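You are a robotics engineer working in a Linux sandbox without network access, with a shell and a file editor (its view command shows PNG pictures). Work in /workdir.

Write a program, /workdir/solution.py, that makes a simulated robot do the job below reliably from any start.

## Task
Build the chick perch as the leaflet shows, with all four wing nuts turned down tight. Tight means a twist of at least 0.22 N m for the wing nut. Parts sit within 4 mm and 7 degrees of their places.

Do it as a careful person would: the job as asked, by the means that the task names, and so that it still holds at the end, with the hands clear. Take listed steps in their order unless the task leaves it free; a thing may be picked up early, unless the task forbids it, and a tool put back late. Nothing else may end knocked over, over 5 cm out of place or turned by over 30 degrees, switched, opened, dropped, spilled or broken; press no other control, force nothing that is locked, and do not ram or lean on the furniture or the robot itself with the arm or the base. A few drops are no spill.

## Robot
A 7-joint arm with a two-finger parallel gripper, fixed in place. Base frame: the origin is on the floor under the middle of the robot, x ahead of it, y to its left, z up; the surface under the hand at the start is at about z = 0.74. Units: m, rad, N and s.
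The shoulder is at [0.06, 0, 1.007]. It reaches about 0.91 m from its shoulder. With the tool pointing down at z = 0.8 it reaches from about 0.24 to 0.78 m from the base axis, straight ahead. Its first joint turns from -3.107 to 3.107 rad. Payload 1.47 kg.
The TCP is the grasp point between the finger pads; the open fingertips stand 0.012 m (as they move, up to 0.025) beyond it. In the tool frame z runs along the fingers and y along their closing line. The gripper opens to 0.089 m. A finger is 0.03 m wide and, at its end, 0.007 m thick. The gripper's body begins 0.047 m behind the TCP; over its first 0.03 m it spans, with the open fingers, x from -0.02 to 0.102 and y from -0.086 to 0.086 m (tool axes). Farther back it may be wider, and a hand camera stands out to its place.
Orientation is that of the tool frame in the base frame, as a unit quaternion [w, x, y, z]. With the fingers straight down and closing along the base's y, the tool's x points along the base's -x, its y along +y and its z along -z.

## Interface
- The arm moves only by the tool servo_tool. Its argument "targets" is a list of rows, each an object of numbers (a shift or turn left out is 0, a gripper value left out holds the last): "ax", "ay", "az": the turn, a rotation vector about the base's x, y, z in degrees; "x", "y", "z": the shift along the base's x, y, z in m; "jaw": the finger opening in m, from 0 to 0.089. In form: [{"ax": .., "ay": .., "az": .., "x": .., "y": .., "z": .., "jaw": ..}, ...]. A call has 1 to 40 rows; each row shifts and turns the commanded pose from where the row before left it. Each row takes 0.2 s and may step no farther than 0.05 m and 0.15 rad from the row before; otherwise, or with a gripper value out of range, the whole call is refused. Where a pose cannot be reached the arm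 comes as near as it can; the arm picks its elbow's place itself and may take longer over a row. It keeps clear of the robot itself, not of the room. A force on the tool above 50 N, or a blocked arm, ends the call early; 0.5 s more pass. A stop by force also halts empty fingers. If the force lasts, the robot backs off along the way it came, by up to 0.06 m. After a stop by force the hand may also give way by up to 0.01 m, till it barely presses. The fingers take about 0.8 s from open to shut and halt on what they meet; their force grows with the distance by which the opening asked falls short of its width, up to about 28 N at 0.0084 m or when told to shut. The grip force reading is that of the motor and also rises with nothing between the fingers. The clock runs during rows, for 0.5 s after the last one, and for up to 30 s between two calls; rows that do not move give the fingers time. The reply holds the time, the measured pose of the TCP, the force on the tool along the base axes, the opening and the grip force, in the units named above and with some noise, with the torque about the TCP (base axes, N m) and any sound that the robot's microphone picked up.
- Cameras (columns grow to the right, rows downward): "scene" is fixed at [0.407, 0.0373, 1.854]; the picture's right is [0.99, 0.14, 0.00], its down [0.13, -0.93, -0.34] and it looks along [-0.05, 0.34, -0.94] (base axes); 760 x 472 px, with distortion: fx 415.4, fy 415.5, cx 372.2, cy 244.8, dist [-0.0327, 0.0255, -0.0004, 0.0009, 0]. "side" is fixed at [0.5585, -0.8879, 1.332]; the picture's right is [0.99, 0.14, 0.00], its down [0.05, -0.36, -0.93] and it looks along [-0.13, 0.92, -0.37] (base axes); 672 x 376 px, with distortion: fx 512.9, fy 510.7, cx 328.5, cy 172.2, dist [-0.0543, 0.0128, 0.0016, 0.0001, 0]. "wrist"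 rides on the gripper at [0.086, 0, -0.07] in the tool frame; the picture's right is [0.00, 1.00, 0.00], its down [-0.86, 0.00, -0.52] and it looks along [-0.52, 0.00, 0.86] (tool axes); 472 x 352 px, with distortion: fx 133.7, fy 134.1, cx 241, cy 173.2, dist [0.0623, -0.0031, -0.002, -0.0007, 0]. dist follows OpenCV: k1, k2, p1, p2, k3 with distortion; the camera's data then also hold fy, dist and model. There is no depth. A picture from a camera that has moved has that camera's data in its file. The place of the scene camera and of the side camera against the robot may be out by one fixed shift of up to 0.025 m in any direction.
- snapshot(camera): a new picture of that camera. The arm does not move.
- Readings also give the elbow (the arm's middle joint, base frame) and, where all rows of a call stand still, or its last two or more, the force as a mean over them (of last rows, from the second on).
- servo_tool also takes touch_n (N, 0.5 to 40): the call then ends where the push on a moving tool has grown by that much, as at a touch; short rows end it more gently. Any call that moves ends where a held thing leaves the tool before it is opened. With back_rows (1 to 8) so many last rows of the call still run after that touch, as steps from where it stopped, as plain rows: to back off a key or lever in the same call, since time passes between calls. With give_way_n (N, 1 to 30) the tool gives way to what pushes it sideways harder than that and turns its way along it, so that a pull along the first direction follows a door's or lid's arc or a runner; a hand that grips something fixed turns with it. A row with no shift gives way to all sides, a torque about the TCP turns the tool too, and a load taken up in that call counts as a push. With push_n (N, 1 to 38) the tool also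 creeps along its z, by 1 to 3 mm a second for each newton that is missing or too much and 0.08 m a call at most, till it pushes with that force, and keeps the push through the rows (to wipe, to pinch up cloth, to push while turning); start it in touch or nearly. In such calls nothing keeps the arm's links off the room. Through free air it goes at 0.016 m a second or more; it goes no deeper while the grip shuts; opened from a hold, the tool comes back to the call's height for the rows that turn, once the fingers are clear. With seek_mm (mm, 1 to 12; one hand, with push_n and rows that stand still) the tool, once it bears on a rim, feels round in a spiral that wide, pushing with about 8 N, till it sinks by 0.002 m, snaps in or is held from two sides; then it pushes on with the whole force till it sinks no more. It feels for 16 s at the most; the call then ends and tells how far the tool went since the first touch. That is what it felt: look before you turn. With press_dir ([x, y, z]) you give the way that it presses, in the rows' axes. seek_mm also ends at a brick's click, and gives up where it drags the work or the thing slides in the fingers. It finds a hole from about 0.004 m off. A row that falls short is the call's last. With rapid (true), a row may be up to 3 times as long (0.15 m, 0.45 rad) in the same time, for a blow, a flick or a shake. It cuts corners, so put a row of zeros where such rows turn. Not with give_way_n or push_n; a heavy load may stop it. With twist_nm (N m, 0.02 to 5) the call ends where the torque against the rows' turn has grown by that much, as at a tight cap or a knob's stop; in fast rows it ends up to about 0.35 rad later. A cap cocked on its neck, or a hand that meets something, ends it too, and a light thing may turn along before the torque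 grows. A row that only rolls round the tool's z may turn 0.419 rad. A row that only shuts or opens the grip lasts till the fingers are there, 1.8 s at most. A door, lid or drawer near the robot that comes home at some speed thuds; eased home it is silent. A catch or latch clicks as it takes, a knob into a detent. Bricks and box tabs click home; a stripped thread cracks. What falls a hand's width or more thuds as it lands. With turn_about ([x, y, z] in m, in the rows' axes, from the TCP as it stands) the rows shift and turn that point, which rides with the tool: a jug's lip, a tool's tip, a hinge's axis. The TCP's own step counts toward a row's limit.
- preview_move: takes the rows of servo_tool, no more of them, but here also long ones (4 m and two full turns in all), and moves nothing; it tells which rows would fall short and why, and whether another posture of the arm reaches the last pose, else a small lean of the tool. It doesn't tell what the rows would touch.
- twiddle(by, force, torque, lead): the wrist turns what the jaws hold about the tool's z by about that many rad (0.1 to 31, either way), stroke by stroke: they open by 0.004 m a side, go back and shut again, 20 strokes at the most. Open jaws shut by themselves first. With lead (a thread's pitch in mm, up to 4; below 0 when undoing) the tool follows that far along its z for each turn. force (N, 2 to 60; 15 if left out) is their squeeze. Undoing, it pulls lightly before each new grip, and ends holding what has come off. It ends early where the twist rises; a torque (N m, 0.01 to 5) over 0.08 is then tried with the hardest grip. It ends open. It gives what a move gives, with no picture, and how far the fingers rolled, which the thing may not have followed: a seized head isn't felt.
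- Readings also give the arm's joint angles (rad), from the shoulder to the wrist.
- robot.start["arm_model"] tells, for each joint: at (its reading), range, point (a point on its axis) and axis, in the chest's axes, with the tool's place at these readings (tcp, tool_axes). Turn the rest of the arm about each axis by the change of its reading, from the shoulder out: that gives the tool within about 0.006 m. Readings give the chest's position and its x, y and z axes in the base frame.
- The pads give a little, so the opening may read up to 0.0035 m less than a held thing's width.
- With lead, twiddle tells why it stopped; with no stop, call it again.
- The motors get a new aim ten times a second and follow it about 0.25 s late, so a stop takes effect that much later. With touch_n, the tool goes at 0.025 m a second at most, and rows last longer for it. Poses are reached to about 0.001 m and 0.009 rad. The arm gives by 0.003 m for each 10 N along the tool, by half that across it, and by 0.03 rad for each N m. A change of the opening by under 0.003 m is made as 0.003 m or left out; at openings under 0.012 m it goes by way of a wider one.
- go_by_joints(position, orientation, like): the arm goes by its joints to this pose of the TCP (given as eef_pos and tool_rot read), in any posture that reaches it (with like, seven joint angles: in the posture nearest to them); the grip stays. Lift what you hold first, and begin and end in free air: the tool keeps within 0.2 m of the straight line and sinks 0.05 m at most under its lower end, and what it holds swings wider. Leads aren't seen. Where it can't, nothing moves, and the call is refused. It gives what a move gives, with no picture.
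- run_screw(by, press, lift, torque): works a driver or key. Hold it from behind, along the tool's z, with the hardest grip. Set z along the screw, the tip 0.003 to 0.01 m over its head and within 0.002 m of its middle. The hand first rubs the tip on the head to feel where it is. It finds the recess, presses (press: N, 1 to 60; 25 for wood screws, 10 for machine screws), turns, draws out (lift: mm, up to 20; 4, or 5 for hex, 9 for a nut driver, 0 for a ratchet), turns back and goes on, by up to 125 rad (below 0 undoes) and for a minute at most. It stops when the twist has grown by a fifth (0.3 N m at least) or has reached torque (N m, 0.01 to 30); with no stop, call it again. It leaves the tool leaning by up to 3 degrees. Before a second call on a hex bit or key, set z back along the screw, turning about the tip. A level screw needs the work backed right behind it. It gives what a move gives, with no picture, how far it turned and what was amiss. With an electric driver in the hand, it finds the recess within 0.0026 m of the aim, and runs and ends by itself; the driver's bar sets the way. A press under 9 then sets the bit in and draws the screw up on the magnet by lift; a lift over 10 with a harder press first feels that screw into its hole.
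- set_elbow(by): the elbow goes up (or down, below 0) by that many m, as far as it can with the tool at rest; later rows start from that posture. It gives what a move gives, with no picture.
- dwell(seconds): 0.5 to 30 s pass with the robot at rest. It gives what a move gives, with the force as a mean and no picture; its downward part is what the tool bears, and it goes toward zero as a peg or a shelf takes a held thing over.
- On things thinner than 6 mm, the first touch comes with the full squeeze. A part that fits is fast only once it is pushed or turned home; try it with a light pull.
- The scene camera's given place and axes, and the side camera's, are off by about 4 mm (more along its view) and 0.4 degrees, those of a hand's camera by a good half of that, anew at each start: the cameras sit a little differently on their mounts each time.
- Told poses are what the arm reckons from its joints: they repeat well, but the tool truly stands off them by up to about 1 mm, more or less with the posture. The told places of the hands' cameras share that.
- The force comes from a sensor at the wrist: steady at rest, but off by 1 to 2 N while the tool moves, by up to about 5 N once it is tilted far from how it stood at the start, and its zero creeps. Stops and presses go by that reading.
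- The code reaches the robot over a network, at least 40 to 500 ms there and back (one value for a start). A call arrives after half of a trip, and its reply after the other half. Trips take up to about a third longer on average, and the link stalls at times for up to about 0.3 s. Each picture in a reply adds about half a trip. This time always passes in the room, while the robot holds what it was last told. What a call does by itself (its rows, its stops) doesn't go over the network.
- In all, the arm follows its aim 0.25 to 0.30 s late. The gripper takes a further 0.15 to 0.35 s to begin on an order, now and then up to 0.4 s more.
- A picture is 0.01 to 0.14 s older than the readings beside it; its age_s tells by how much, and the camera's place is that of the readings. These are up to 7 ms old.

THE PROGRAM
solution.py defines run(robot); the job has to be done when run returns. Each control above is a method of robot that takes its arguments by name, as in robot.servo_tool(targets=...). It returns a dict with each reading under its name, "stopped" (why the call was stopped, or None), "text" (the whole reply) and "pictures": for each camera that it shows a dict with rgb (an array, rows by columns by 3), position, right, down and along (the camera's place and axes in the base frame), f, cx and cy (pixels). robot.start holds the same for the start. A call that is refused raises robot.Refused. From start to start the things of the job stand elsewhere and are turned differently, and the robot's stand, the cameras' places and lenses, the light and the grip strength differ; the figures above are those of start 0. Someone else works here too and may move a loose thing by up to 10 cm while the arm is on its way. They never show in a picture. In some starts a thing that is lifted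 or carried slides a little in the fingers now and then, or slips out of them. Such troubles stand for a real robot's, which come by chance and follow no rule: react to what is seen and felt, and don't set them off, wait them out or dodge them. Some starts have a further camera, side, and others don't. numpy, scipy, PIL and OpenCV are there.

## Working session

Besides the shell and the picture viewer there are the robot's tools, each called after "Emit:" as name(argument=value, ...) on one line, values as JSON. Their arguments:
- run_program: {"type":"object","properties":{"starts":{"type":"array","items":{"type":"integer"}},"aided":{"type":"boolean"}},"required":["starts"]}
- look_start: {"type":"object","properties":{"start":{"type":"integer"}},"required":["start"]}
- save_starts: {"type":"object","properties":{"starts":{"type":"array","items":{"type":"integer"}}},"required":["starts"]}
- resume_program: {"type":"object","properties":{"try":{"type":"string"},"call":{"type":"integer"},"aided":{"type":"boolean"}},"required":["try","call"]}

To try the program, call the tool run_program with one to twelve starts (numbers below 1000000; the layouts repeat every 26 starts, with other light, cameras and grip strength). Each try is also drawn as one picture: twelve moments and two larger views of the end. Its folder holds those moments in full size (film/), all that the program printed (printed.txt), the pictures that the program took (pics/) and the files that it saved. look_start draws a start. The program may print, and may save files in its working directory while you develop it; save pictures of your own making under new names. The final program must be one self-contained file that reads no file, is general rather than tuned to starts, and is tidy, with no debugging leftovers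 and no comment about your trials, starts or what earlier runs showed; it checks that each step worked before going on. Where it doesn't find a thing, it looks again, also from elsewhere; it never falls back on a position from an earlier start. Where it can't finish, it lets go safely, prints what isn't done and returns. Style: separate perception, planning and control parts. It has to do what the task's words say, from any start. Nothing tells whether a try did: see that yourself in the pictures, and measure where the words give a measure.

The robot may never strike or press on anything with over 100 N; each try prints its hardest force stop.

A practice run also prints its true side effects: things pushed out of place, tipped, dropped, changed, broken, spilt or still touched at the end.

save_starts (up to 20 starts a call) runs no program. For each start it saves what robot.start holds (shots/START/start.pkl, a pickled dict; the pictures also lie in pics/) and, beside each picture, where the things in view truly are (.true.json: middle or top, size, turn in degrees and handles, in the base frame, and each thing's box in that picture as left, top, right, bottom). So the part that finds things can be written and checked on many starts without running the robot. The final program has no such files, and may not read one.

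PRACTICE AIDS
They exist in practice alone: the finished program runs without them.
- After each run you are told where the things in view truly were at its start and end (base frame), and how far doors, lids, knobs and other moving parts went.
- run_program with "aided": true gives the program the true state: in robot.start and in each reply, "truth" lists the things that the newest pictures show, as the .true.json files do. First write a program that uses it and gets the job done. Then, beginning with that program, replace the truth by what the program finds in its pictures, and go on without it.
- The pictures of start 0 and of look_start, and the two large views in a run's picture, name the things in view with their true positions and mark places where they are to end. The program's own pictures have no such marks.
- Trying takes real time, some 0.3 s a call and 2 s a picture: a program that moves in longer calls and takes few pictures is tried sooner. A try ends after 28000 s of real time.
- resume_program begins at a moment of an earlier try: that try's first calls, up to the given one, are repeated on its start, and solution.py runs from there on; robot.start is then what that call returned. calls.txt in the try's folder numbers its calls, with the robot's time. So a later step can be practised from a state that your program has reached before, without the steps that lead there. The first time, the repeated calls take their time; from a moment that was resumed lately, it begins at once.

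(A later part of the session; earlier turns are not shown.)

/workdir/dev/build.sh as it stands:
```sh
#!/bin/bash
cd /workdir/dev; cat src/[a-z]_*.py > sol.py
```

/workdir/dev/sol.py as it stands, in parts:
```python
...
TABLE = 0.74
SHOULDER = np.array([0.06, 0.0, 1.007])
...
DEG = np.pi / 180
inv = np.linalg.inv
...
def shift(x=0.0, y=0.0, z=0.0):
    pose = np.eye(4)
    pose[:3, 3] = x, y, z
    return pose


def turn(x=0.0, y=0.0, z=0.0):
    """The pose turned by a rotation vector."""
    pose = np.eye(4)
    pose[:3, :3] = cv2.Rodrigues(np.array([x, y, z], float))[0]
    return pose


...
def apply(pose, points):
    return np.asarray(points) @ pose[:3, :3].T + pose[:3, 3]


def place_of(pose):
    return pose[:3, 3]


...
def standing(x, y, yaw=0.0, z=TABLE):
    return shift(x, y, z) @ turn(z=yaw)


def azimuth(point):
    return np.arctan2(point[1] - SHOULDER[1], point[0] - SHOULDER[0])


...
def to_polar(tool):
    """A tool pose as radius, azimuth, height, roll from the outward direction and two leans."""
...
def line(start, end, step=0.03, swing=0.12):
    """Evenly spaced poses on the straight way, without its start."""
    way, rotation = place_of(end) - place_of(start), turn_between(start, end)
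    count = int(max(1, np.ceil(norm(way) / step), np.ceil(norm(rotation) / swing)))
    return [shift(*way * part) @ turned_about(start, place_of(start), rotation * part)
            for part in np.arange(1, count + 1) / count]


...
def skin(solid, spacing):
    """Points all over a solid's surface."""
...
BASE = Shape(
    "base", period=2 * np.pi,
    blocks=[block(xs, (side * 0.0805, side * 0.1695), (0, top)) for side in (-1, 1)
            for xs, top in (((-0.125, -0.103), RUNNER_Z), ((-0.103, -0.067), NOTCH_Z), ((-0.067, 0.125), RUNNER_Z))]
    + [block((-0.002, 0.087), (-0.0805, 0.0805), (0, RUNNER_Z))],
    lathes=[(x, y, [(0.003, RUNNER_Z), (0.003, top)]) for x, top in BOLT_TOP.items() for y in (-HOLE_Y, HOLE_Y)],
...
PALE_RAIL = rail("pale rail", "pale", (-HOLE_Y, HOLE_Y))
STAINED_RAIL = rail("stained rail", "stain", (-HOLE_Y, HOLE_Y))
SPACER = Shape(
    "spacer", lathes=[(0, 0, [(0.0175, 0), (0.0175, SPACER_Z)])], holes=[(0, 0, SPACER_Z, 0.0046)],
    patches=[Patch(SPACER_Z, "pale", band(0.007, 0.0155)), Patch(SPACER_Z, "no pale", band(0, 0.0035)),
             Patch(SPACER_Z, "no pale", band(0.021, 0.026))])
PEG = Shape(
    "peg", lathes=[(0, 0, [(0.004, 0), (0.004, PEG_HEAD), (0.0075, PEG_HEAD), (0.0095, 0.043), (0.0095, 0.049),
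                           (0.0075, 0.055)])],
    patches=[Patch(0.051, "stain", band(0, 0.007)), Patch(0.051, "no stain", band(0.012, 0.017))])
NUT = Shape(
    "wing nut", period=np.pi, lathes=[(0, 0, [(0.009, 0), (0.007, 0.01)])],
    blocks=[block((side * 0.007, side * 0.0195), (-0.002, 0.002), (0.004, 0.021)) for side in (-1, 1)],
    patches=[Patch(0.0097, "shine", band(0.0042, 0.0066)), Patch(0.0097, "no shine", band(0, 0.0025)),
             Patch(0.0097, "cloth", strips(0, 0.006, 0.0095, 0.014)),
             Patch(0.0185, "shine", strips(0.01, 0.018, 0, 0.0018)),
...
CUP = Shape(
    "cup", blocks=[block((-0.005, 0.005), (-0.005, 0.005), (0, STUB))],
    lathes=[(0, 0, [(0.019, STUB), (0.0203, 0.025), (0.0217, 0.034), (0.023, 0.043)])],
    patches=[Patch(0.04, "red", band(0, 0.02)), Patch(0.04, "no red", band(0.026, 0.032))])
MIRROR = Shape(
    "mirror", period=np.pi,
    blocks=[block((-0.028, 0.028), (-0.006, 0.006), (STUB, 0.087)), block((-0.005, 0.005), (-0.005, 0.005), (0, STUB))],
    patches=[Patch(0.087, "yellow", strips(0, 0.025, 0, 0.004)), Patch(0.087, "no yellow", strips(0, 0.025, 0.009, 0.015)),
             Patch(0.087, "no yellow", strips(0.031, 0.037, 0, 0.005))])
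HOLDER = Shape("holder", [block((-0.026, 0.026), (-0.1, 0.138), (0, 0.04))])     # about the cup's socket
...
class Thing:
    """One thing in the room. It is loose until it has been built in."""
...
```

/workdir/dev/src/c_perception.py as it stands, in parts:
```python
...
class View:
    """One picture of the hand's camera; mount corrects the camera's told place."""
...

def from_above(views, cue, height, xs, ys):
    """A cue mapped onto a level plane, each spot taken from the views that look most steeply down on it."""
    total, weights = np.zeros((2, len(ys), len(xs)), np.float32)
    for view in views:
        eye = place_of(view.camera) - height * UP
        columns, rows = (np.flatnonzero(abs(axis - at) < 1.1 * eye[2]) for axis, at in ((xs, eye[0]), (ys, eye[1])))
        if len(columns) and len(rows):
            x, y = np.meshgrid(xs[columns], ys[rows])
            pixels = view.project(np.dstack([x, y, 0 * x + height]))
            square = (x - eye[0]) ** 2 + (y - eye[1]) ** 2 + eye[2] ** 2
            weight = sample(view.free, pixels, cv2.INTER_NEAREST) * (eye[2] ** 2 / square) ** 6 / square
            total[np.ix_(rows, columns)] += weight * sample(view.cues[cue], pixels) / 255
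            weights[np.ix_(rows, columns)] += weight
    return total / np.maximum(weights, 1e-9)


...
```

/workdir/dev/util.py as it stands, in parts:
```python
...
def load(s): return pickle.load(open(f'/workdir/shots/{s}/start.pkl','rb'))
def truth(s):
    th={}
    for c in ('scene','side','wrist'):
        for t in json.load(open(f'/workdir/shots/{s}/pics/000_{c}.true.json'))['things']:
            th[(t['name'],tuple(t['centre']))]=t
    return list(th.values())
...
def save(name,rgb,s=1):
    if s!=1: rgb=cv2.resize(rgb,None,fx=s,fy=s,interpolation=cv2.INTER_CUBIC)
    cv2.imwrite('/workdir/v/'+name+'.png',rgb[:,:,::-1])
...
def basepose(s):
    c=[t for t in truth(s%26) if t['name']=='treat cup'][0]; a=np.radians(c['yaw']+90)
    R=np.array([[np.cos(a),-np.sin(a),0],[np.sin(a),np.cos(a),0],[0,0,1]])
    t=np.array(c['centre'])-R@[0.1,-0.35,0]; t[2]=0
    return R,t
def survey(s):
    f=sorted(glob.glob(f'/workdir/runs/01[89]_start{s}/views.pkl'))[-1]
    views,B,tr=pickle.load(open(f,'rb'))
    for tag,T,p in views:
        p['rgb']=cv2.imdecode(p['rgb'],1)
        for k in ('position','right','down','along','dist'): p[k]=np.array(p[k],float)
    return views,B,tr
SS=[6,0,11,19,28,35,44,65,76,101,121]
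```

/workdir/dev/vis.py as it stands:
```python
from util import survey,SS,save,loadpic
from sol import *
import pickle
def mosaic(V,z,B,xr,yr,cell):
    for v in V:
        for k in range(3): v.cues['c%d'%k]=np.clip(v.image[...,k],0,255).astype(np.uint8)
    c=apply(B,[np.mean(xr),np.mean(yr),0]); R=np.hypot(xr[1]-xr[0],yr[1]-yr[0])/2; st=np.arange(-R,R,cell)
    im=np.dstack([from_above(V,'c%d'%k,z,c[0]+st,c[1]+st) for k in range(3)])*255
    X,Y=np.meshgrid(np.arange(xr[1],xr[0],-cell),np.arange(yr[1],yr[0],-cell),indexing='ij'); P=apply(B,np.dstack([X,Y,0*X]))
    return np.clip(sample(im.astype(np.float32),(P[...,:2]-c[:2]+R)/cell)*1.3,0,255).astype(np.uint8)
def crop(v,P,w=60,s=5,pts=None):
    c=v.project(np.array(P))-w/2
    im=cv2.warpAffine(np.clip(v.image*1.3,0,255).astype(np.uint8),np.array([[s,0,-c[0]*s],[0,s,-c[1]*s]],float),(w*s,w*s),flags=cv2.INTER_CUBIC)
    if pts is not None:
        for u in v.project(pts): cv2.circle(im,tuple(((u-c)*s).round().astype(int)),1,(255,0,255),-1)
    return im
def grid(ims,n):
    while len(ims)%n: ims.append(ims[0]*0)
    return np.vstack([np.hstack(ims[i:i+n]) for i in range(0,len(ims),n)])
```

```bash
cd /workdir; cat dev/xlib.py; ls runs; ls start0/pics; python3 -c "
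import pickle
d=pickle.load(open('shots/0/start.pkl','rb'))
print(d.keys()); print(d['arm_model']); print(d['text'][:1500])
"
```

```text
import numpy as np, time, pickle
from scipy.spatial.transform import Rotation as Rot
SH=np.array([0.06,0,1.007])
def R_of(q): return Rot.from_quat([q[1],q[2],q[3],q[0]]).as_matrix()
def toolR(head,tilt=0.):
    c,s=np.cos(head),np.sin(head); ct,st=np.cos(tilt),np.sin(tilt)
    x=np.array([c*ct,s*ct,st]); z=np.array([c*st,s*st,-ct])
    return np.stack([x,np.cross(z,x),z],1)
def wrap(a): return (a+np.pi)%(2*np.pi)-np.pi
def az(p): return np.arctan2(p[1],p[0]-0.06)
class A:
    def __init__(s,robot):
        s.r=robot; s.verbose=False; s.take(robot.start)
    def take(s,r):
        s.last=r; s.p=np.array(r['eef_pos']); s.R=R_of(r['tool_rot']); s.q=np.array(r['joint angles'])
        s.tilt=np.arcsin(s.R[2,0]); h=np.arctan2(s.R[1,0],s.R[0,0])
        guess=az(s.p)-s.q[6]
        s.head=guess+wrap(h-guess)
        if s.verbose: print(r['text']); print()
        return r
    def rows(s,poses,jaw=None,**kw):
        rows=[];p,R=s.p,s.R
        for p2,R2 in poses:
            d=p2-p; w=np.degrees(Rot.from_matrix(R2@R.T).as_rotvec())
            row=dict(x=d[0],y=d[1],z=d[2],ax=w[0],ay=w[1],az=w[2])
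            if jaw is not None: row['jaw']=jaw
            rows.append(row);p,R=p2,R2
        return s.take(s.r.servo_tool(targets=rows,**kw))
    def move(s,p,head=None,tilt=None,jaw=None,step=0.04,**kw):
        p=np.array(p,float); head=s.head if head is None else az(p)+wrap(head-az(p)); tilt=s.tilt if tilt is None else tilt
        n=int(max(1,np.ceil(np.linalg.norm(p-s.p)/step),np.ceil((abs(head-s.head)+abs(tilt-s.tilt))/0.135)))
        poses=[(s.p+(p-s.p)*t,toolR(s.head+(head-s.head)*t,s.tilt+(tilt-s.tilt)*t)) for t in np.arange(1,n+1)/n]
        for i in range(0,n,40): r=s.rows(poses[i:i+40],jaw,**kw)
        if np.linalg.norm(s.p-p)>0.002 and not kw: print('SHORT',p,r['stopped'])
        return r
    def jaw(s,g): return s.take(s.r.servo_tool(targets=[dict(jaw=g)]))
    def snap(s,c='wrist'): return s.r.snapshot(camera=c)
D=np.radians
_f=open('log.txt','w')
def L(*x): print(*x,file=_f,flush=True)
def tip(g): return 0.0122+np.sqrt(0.055**2-(0.035465-(0.089-g)/2)**2)-0.042039
def st(a,tag=''):
    r=a.last; extra=[l for l in r['text'].split('\n') if l.split(':')[0] not in ('clock','eef_pos','tool_rot','contact_force','wrist_torque','finger_gap','gripper_force','joint angles','elbow','chest position','chest axes','mean force') and not l.startswith('joints allow')]
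    L(tag,r['clock'],a.p,round(np.degrees(a.head),1),'F',r['contact_force'],'T',r['wrist_torque'],'gap',r['finger_gap'],r['gripper_force'],' | '.join(extra).replace('the force on the tool changed by as much as was asked; the commanded pose now lies on the row\'s line, as far along as the tool got','TOUCH'))
def over(a,p,h,t=0,z=0.99,jaw=None):
    a.move([a.p[0],a.p[1],max(z,a.p[2])]); a.move([p[0],p[1],z],h,t,jaw=jaw); a.move(p,h,t)
def down(a,z,n=4,step=0.002):
    k=min(40,max(1,int(np.ceil(abs(z-a.p[2])/step)))); return a.take(a.r.servo_tool(targets=[{'z':(z-a.p[2])/k}]*k,touch_n=n))
def up(a,d,n=3): return a.take(a.r.servo_tool(targets=[{'z':d/n}]*n))
def tr(a,name):
    r=a.snap()
    for t in r.get('truth',[]):
        if t['name']==name and np.hypot(*(np.array(t['centre'][:2])-a.p[:2]))<0.05: L('   truth',t['centre'],t['yaw'],t['tilt'],t['foot_top_z'])
def settle(a,p,h,t=0):
    R=toolR(h,t)
    for i in range(3):
        e=np.round((np.array(p)-a.p)/0.00104)*0.00104; w=np.round(Rot.from_matrix(R@a.R.T).as_rotvec()/0.0087)*0.5
        if not e.any() and not w.any(): break
        a.take(a.r.servo_tool(targets=[dict(x=e[0],y=e[1],z=e[2],ax=w[0],ay=w[1],az=w[2])]))
def go(a,p,h,t=0,z=0.99,jaw=None):
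    over(a,p,h,t,z,jaw); settle(a,p,h,t)
B=np.array([0.465,0.1,0])
003_start10
004_start7
005_start20
006_start20
007_start20
008_start20
009_start20
010_start20
011_start20
012_start20
013_start20
014_start20
015_start20
016_start20
017_start20
018_start6
019_start0
019_start101
019_start11
019_start121
019_start19
019_start28
019_start35
019_start44
019_start65
019_start76
000_scene.json
000_scene.png
000_side.json
000_side.png
000_wrist.json
000_wrist.png
dict_keys(['stopped', 'text', 'clock', 'eef_pos', 'tool_rot', 'contact_force', 'wrist_torque', 'finger_gap', 'gripper_force', 'joint angles', 'elbow', 'chest position', 'chest axes', 'pictures', 'arm_model'])
{'at': [0.71227, 0.03019, 0.03229, 1.79594, -0.00087, 1.31301, -2.39791], 'range': [[-3.05433, 3.05433], [-2.02458, 2.05949], [-3.05433, 3.05433], [-0.05236, 3.15905], [-3.05433, 3.05433], [-1.65806, 3.10669], [-3.05433, 3.05433]], 'point': [[0.06, 0.0, 0.0], [0.06, 0.0, 0.0], [0.0667, 0.0058, 0.2929], [0.1053, 0.0414, 0.2913], [0.3634, 0.2792, 0.2798], [0.3634, 0.2792, 0.2798], [0.4194, 0.3309, 0.1829]], 'axis': [[0.0, 0.0, 1.0], [-0.6536, 0.7568, 0.0], [0.0229, 0.0198, 0.9995], [-0.6777, 0.7354, 0.001], [0.7114, 0.6559, -0.2526], [-0.6778, 0.7352, 0.0001], [0.0017, 0.0017, -1.0]], 'slides': [False, False, False, False, False, False, False], 'tcp': [0.4197, 0.3311, 0.0331], 'tool_axes': [[-1.0, -0.0011, -0.0017], [-0.0011, 1.0, 0.0017], [0.0017, 0.0017, -1.0]]}
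clock: 0.0
eef_pos: [0.4197, 0.3312, 1.0402]
tool_rot: [0.001, -0.001, 1.0, 0.001]
contact_force: [0.0, 0.0, 0.0]
wrist_torque: [0.0, 0.0, 0.0]
finger_gap: 0.089
gripper_force: 0.1
joint angles: [0.712, 0.03, 0.031, 1.796, -0.002, 1.312, -2.398]
elbow: [0.105, 0.041, 1.298]
chest position: [-0.0, -0.0, 1.0071]
chest axes: [[1.0, 0.0, 0.0], [0.0, 1.0, 0.0], [0.0, 0.0, 1.0]]
```

View /workdir/start0/pics/000_scene.png

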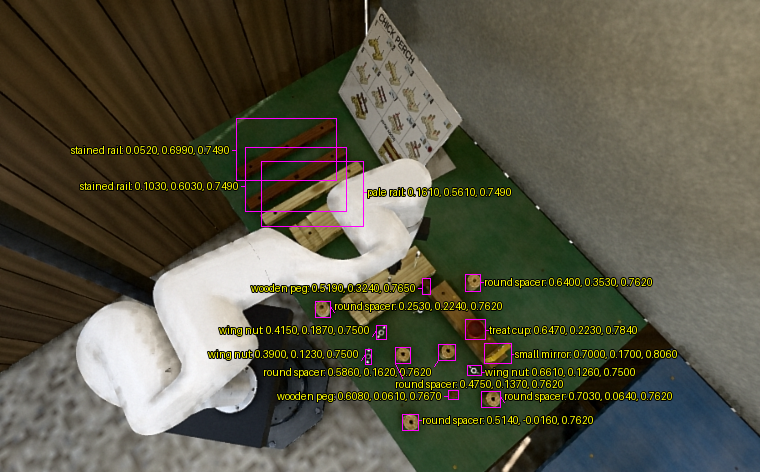

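```bash
cd /workdir/dev; ./build.sh; cat > lay.py <<'E'
from util import *
from sol import *
from collections import Counter
if __name__=='__main__':
    for t in truth(0): print(t)
    for s in range(26):
        print(s,dict(Counter(t['name'].split()[-1] for t in truth(s))))
E
python3 lay.py | cut -c1-260
```

```text
{'name': 'pale rail', 'centre': [0.161, 0.561, 0.749], 'size': [0.33, 0.034, 0.019], 'yaw': 41.0, 'tilt': 0, 'foot_top_z': [0.74, 0.759], 'box': [386, -22, 447, 60]}
{'name': 'stained rail', 'centre': [0.103, 0.603, 0.749], 'size': [0.33, 0.034, 0.019], 'yaw': 42.0, 'tilt': 0, 'foot_top_z': [0.74, 0.759], 'box': [455, -29, 511, 9]}
{'name': 'stained rail', 'centre': [0.052, 0.699, 0.749], 'size': [0.33, 0.034, 0.019], 'yaw': 42.0, 'tilt': 0, 'foot_top_z': [0.74, 0.759]}
{'name': 'round spacer', 'centre': [0.64, 0.353, 0.762], 'size': [0.035, 0.035, 0.045], 'yaw': -178.0, 'tilt': 0, 'foot_top_z': [0.74, 0.785], 'box': [242, 189, 253, 206]}
{'name': 'round spacer', 'centre': [0.514, -0.016, 0.762], 'size': [0.035, 0.035, 0.045], 'yaw': -54.0, 'tilt': 0, 'foot_top_z': [0.74, 0.785], 'box': [99, 155, 127, 173]}
{'name': 'round spacer', 'centre': [0.703, 0.064, 0.762], 'size': [0.035, 0.035, 0.045], 'yaw': -164.0, 'tilt': 0, 'foot_top_z': [0.74, 0.785], 'box': [157, 204, 167, 217]}
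{'name': 'round spacer', 'centre': [0.253, 0.224, 0.762], 'size': [0.035, 0.035, 0.045], 'yaw': 76.0, 'tilt': 0, 'foot_top_z': [0.74, 0.785], 'box': [162, 7, 194, 49]}
{'name': 'round spacer', 'centre': [0.586, 0.162, 0.762], 'size': [0.035, 0.035, 0.045], 'yaw': 90.0, 'tilt': 0, 'foot_top_z': [0.74, 0.785], 'box': [178, 176, 195, 194]}
{'name': 'round spacer', 'centre': [0.475, 0.137, 0.762], 'size': [0.035, 0.035, 0.045], 'yaw': 125.0, 'tilt': 0, 'foot_top_z': [0.74, 0.785], 'box': [157, 142, 178, 161]}
{'name': 'wooden peg', 'centre': [0.519, 0.324, 0.765], 'size': [0.019, 0.019, 0.055], 'yaw': 5.0, 'tilt': 32, 'foot_top_z': [0.734, 0.795], 'box': [234, 163, 245, 170]}
{'name': 'wooden peg', 'centre': [0.608, 0.061, 0.767], 'size': [0.019, 0.019, 0.055], 'yaw': -56.0, 'tilt': 0, 'foot_top_z': [0.74, 0.795], 'box': [146, 185, 160, 200]}
{'name': 'treat cup', 'centre': [0.647, 0.223, 0.784], 'size': [0.046, 0.046, 0.043], 'yaw': -45.0, 'tilt': 0, 'foot_top_z': [0.763, 0.806], 'box': [198, 199, 214, 214]}
{'name': 'small mirror', 'centre': [0.7, 0.17, 0.806], 'size': [0.056, 0.012, 0.087], 'yaw': 45.0, 'tilt': 0, 'foot_top_z': [0.763, 0.85], 'box': [186, 210, 202, 238]}
{'name': 'wing nut', 'centre': [0.415, 0.187, 0.75], 'size': [0.039, 0.018, 0.021], 'yaw': -114.0, 'tilt': 0, 'foot_top_z': [0.74, 0.761], 'box': [175, 122, 191, 132]}
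{'name': 'wing nut', 'centre': [0.661, 0.126, 0.75], 'size': [0.039, 0.018, 0.021], 'yaw': -28.0, 'tilt': 0, 'foot_top_z': [0.74, 0.761]}
{'name': 'wing nut', 'centre': [0.39, 0.123, 0.75], 'size': [0.039, 0.018, 0.021], 'yaw': -88.0, 'tilt': 0, 'foot_top_z': [0.74, 0.761], 'box': [143, 110, 162, 119]}
0 {'rail': 3, 'spacer': 6, 'peg': 2, 'cup': 1, 'mirror': 1, 'nut': 3}
1 {'rail': 3, 'spacer': 6, 'peg': 2, 'cup': 1, 'mirror': 1, 'nut': 3}
2 {'rail': 3, 'spacer': 6, 'peg': 2, 'cup': 1, 'mirror': 1, 'nut': 3}
3 {'rail': 3, 'spacer': 6, 'peg': 2, 'cup': 1, 'mirror': 1, 'nut': 3}
4 {'rail': 3, 'spacer': 6, 'peg': 2, 'cup': 1, 'mirror': 1, 'nut': 3}
5 {'rail': 3, 'spacer': 6, 'peg': 2, 'cup': 1, 'mirror': 1, 'nut': 3}
6 {'rail': 3, 'spacer': 6, 'peg': 2, 'cup': 1, 'mirror': 1, 'nut': 3}
7 {'rail': 3, 'spacer': 6, 'peg': 2, 'cup': 1, 'mirror': 1, 'nut': 3}
8 {'rail': 3, 'spacer': 6, 'peg': 2, 'cup': 1, 'mirror': 1, 'nut': 3}
9 {'rail': 3, 'spacer': 6, 'peg': 2, 'cup': 1, 'mirror': 1, 'nut': 3}
10 {'rail': 3, 'spacer': 6, 'peg': 2, 'cup': 1, 'mirror': 1, 'nut': 3}
11 {'rail': 3, 'spacer': 6, 'peg': 2, 'cup': 1, 'mirror': 1, 'nut': 3}
12 {'rail': 3, 'spacer': 6, 'peg': 2, 'cup': 1, 'mirror': 1, 'nut': 3}
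13 {'rail': 3, 'spacer': 6, 'peg': 2, 'cup': 1, 'mirror': 1, 'nut': 3}
14 {'rail': 3, 'spacer': 6, 'peg': 2, 'cup': 1, 'mirror': 1, 'nut': 3}
15 {'rail': 3, 'spacer': 6, 'peg': 2, 'cup': 1, 'mirror': 1, 'nut': 3}
16 {'rail': 3, 'spacer': 6, 'peg': 2, 'cup': 1, 'mirror': 1, 'nut': 3}
17 {'rail': 3, 'spacer': 6, 'peg': 2, 'cup': 1, 'mirror': 1, 'nut': 3}
18 {'rail': 3, 'spacer': 6, 'peg': 2, 'cup': 1, 'mirror': 1, 'nut': 3}
19 {'rail': 3, 'spacer': 6, 'peg': 2, 'cup': 1, 'mirror': 1, 'nut': 3}
20 {'rail': 3, 'spacer': 6, 'peg': 2, 'cup': 1, 'mirror': 1, 'nut': 3}
21 {'rail': 3, 'spacer': 6, 'peg': 2, 'cup': 1, 'mirror': 1, 'nut': 3}
22 {'rail': 3, 'spacer': 6, 'peg': 2, 'cup': 1, 'mirror': 1, 'nut': 3}
23 {'rail': 3, 'spacer': 6, 'peg': 2, 'cup': 1, 'mirror': 1, 'nut': 3}
24 {'rail': 3, 'spacer': 6, 'peg': 2, 'cup': 1, 'mirror': 1, 'nut': 3}
25 {'rail': 3, 'spacer': 6, 'peg': 2, 'cup': 1, 'mirror': 1, 'nut': 3}
```

```bash
cd /workdir/dev; cat > lay.py <<'E'
from util import truth,basepose,save
from sol import *
N={'pale rail':PALE_RAIL,'stained rail':STAINED_RAIL,'round spacer':SPACER,'wooden peg':PEG,'wing nut':NUT,'treat cup':CUP,'small mirror':MIRROR}
def basis(s):
    R,t=basepose(s); B=np.eye(4); B[:3,:3]=R; B[:3,3]=[t[0],t[1],TABLE]; return B
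def things(s):
    B=basis(s); out=[Thing(BASE,B),Thing(HOLDER,B@shift(0.1,-0.35))]
    for t in truth(s%26):
        out.append(Thing(N[t['name']],standing(*t['centre'][:2],t['yaw']*DEG,max(TABLE,t['foot_top_z'][0])),True))
    return out
def draw(th,B,sc=330):
    im=np.full((int(0.75*sc),int(1.3*sc),3),255,np.uint8)
    def px(P):
        q=apply(inv(B),P); return np.stack([(0.66-q[...,1])*sc,(0.37-q[...,0])*sc],-1).round().astype(np.int32)
    col={'base':(200,170,90),'pale rail':(220,190,100),'stained rail':(130,50,30),'spacer':(230,160,40),'peg':(0,0,0),'wing nut':(0,0,255),'cup':(255,0,0),'mirror':(0,160,0),'holder':(190,190,190)}
    for t in th:
        for so in t.shape.solids:
            cv2.fillConvexPoly(im,cv2.convexHull(px(apply(t.pose,skin(so,0.005)))),col.get(t.shape.name,(9,9,9)))
    a=np.linspace(0,7,200)
    for r in (0.2,0.72):
        cv2.polylines(im,[px(SHOULDER+r*np.stack([np.cos(a),np.sin(a),0*a],1))],False,(120,120,255),1)
    cv2.rectangle(im,(0,0),im.shape[1::-1],(0,0,0),1)
    return im
if __name__=='__main__':
    ims=[]
    for s in range(26):
        im=draw(things(s),basis(s),290); cv2.putText(im,str(s),(4,14),0,0.5,(0,0,0)); ims.append(im)
    while len(ims)%4: ims.append(ims[0]*0)
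    save('lay',np.vstack([np.hstack(ims[i:i+4]) for i in range(0,len(ims),4)]))
E
python3 lay.py
```

```text
(no output)
```

View /workdir/v/lay.png

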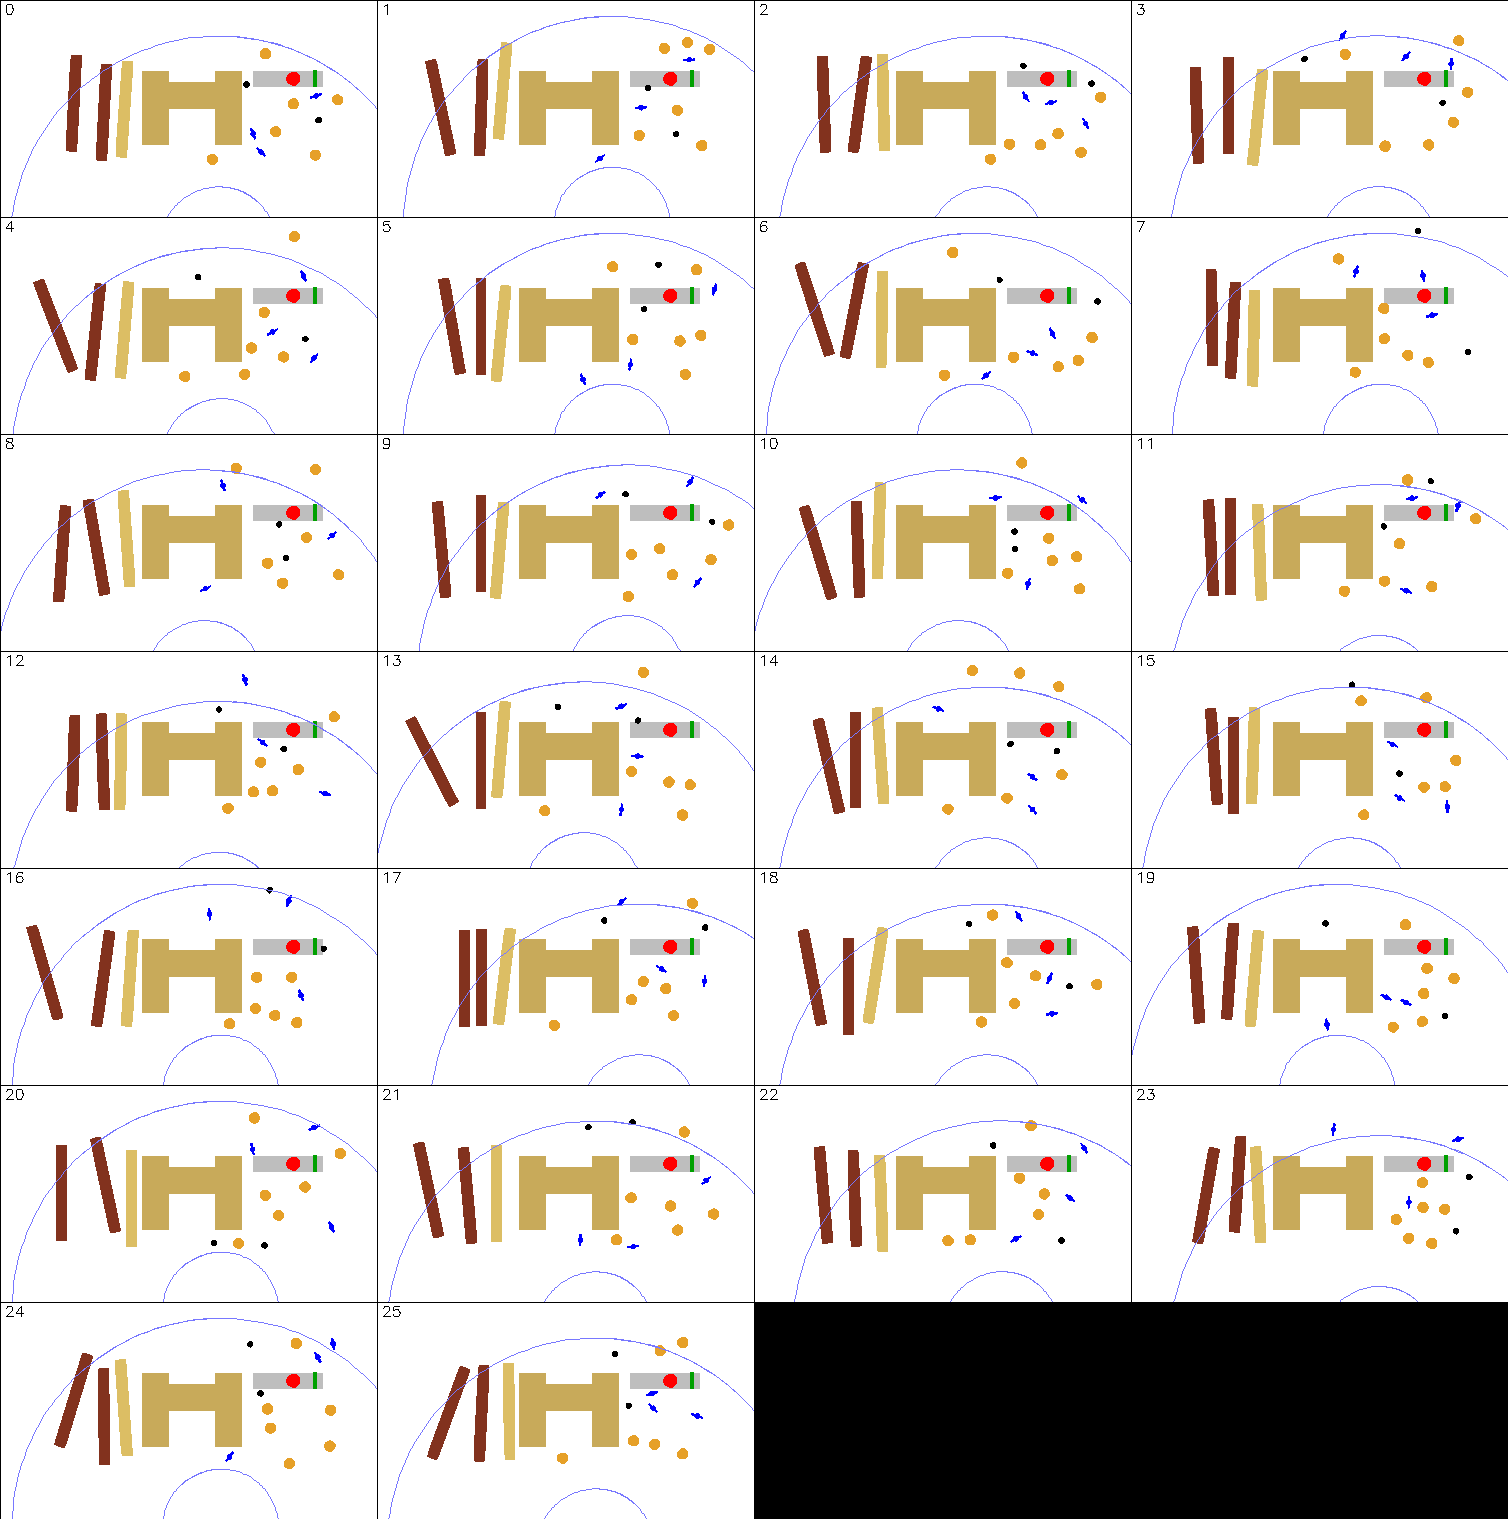

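```bash
cd /workdir/dev; sed -i 's/abs(axis - at) < 1.1 \* eye\[2\]/abs(axis - at) < slant * eye[2]/; s/def from_above(views, cue, height, xs, ys):/def from_above(views, cue, height, xs, ys, slant=1.8):/' src/c_perception.py; ./build.sh; cat > t.py <<'E'
from vis import *
ims=[]
for s in SS[:9]:
    D,B,tr=survey(s); V=[View(p,T,0.089,np.eye(4)) for tag,T,p in D[:5]]
    im=mosaic(V,TABLE,B,(-0.35,0.75),(-0.85,0.85),0.0035)
    for x in (-0.225,0.0,0.25,0.5): cv2.line(im,(0,int((0.75-x)/0.0035)),(12,int((0.75-x)/0.0035)),(255,255,0))
    ims.append(im)
save('a',grid(ims,3))
E
python3 t.py
```

```text
(no output)
```

View /workdir/v/a.png

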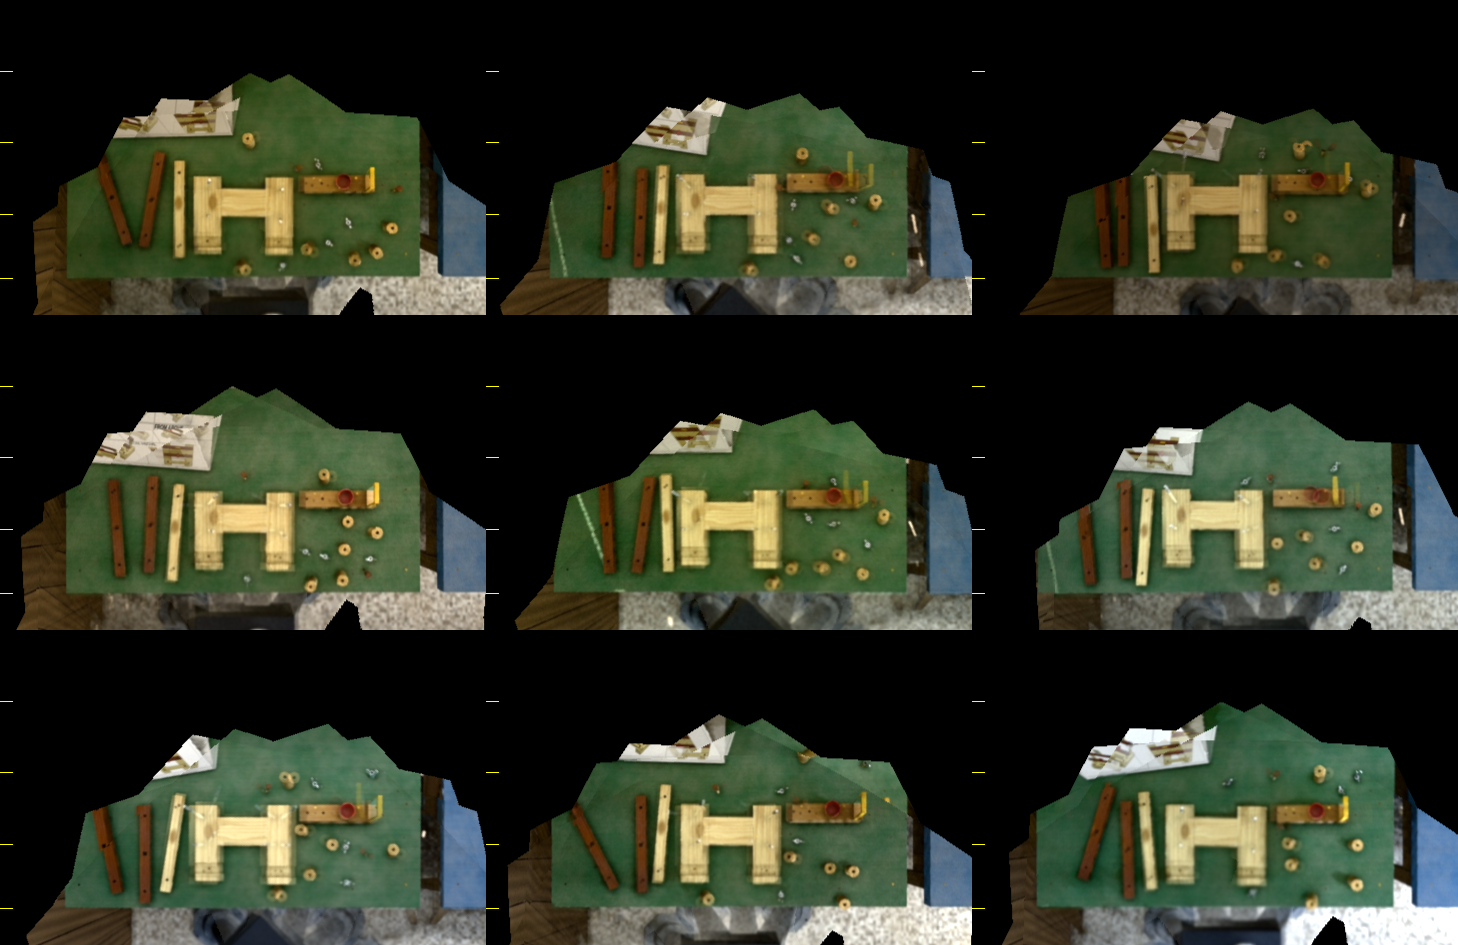

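```bash
cd /workdir/dev; python3 - <<'E'
from util import load
from lay import *
print([round((azimuth(load(s)['eef_pos'])-azimuth(place_of(basis(s))))/DEG) for s in range(26)])
print([tuple(np.round(to_polar(shift(*load(s)['eef_pos'])@turn(x=np.pi))[[0,2]],2)) for s in range(0,26,2)])
E
grep -h -o "stopped.*" ../runs/0*/calls.txt 2>/dev/null | sort | uniq -c | head; head -5 ../runs/017_start20/calls.txt; ls ../runs/017_start20; cat ../runs/016_start20/log.txt | cut -c1-220 | head -40
```

```text
[-13, -56, -2, -38, -34, -53, -20, 9, -82, -78, -78, -38, -28, -18, 8, -48, -40, -72, 3, -17, -61, -57, 19, -48, -23, -16]
[(np.float64(0.49), np.float64(1.04)), (np.float64(0.4), np.float64(1.0)), (np.float64(0.41), np.float64(1.04)), (np.float64(0.4), np.float64(1.02)), (np.float64(0.41), np.float64(1.05)), (np.float64(0.45), np.float64(1.05)), (np.float64(0.35), np.float64(1.01)), (np.float64(0.39), np.float64(1.07)), (np.float64(0.48), np.float64(1.0)), (np.float64(0.34), np.float64(1.04)), (np.float64(0.39), np.float64(1.07)), (np.float64(0.49), np.float64(1.02)), (np.float64(0.4), np.float64(1.03))]
1 0.9 s servo_tool
2 8.7 s servo_tool
3 10.5 s servo_tool
4 10.7 s snapshot
5 14.4 s servo_tool
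calls.txt
film
film.png
log.txt
pics
printed.txt
solution.py
over [0.4703 0.2257 0.891 ] 90 F [0.4, -0.7, -0.2]  [([0.47, 0.225, 0.863], 1)] [[0.466, 0.101]]
down [0.4707 0.2255 0.8858] 90 F [0.3, -0.7, 0.1] stop [([0.471, 0.225, 0.858], 0)] [[0.466, 0.101]]
roll [0.4711 0.2254 0.8858] -61 F [1.1, -1.6, 3.9]  [([0.471, 0.226, 0.858], 0)] [[0.466, 0.101]]
pull [0.4707 0.2254 0.8867] -60 F [0.6, -0.7, -0.2]  [([0.471, 0.226, 0.859], 0)] [[0.466, 0.101]]
over [0.4691 0.2251 0.8921] 90 F [0.6, -0.8, 0.0]  [([0.469, 0.225, 0.862], 0)] [[0.466, 0.101]]
down [0.4691 0.2253 0.8879] 90 F [0.7, -0.9, 0.6] stop [([0.469, 0.225, 0.858], 0)] [[0.466, 0.101]]
roll [0.4693 0.2249 0.8878] -60 F [0.9, -1.0, 3.5]  [([0.469, 0.225, 0.858], 1)] [[0.466, 0.101]]
pull [0.469  0.2248 0.8884] -60 F [0.5, -0.9, 0.2]  [([0.469, 0.225, 0.859], 1)] [[0.466, 0.101]]
over [0.4678 0.2252 0.8918] 90 F [0.4, -0.6, -0.2]  [([0.468, 0.225, 0.862], 1)] [[0.466, 0.101]]
down [0.4682 0.2253 0.888 ] 90 F [0.5, -0.9, 0.6] stop [([0.468, 0.225, 0.858], 0)] [[0.466, 0.101]]
roll [0.4683 0.2249 0.8879] -60 F [-0.6, -1.7, 4.1]  [([0.468, 0.225, 0.858], 1)] [[0.466, 0.101]]
pull [0.4663 0.2249 0.8868] -60 F [-2.1, -0.5, -2.6]  [([0.466, 0.225, 0.857], 0)] [[0.466, 0.101]]
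over [0.4668 0.2247 0.8915] 90 F [0.4, -1.1, 0.1]  [([0.463, 0.234, 0.857], 0)] [[0.507, 0.118]]
down [0.4669 0.2249 0.8911] 90 F [-0.5, -1.2, 0.6] stop [([0.463, 0.234, 0.857], 0)] [[0.507, 0.118]]
roll [0.4682 0.2248 0.8916] -61 F [-0.2, -1.1, 4.6]  [([0.463, 0.234, 0.857], 0)] [[0.507, 0.118]]
pull [0.4664 0.2249 0.8921] -60 F [0.2, -0.9, -0.1]  [([0.463, 0.234, 0.857], 0)] [[0.507, 0.118]]
```

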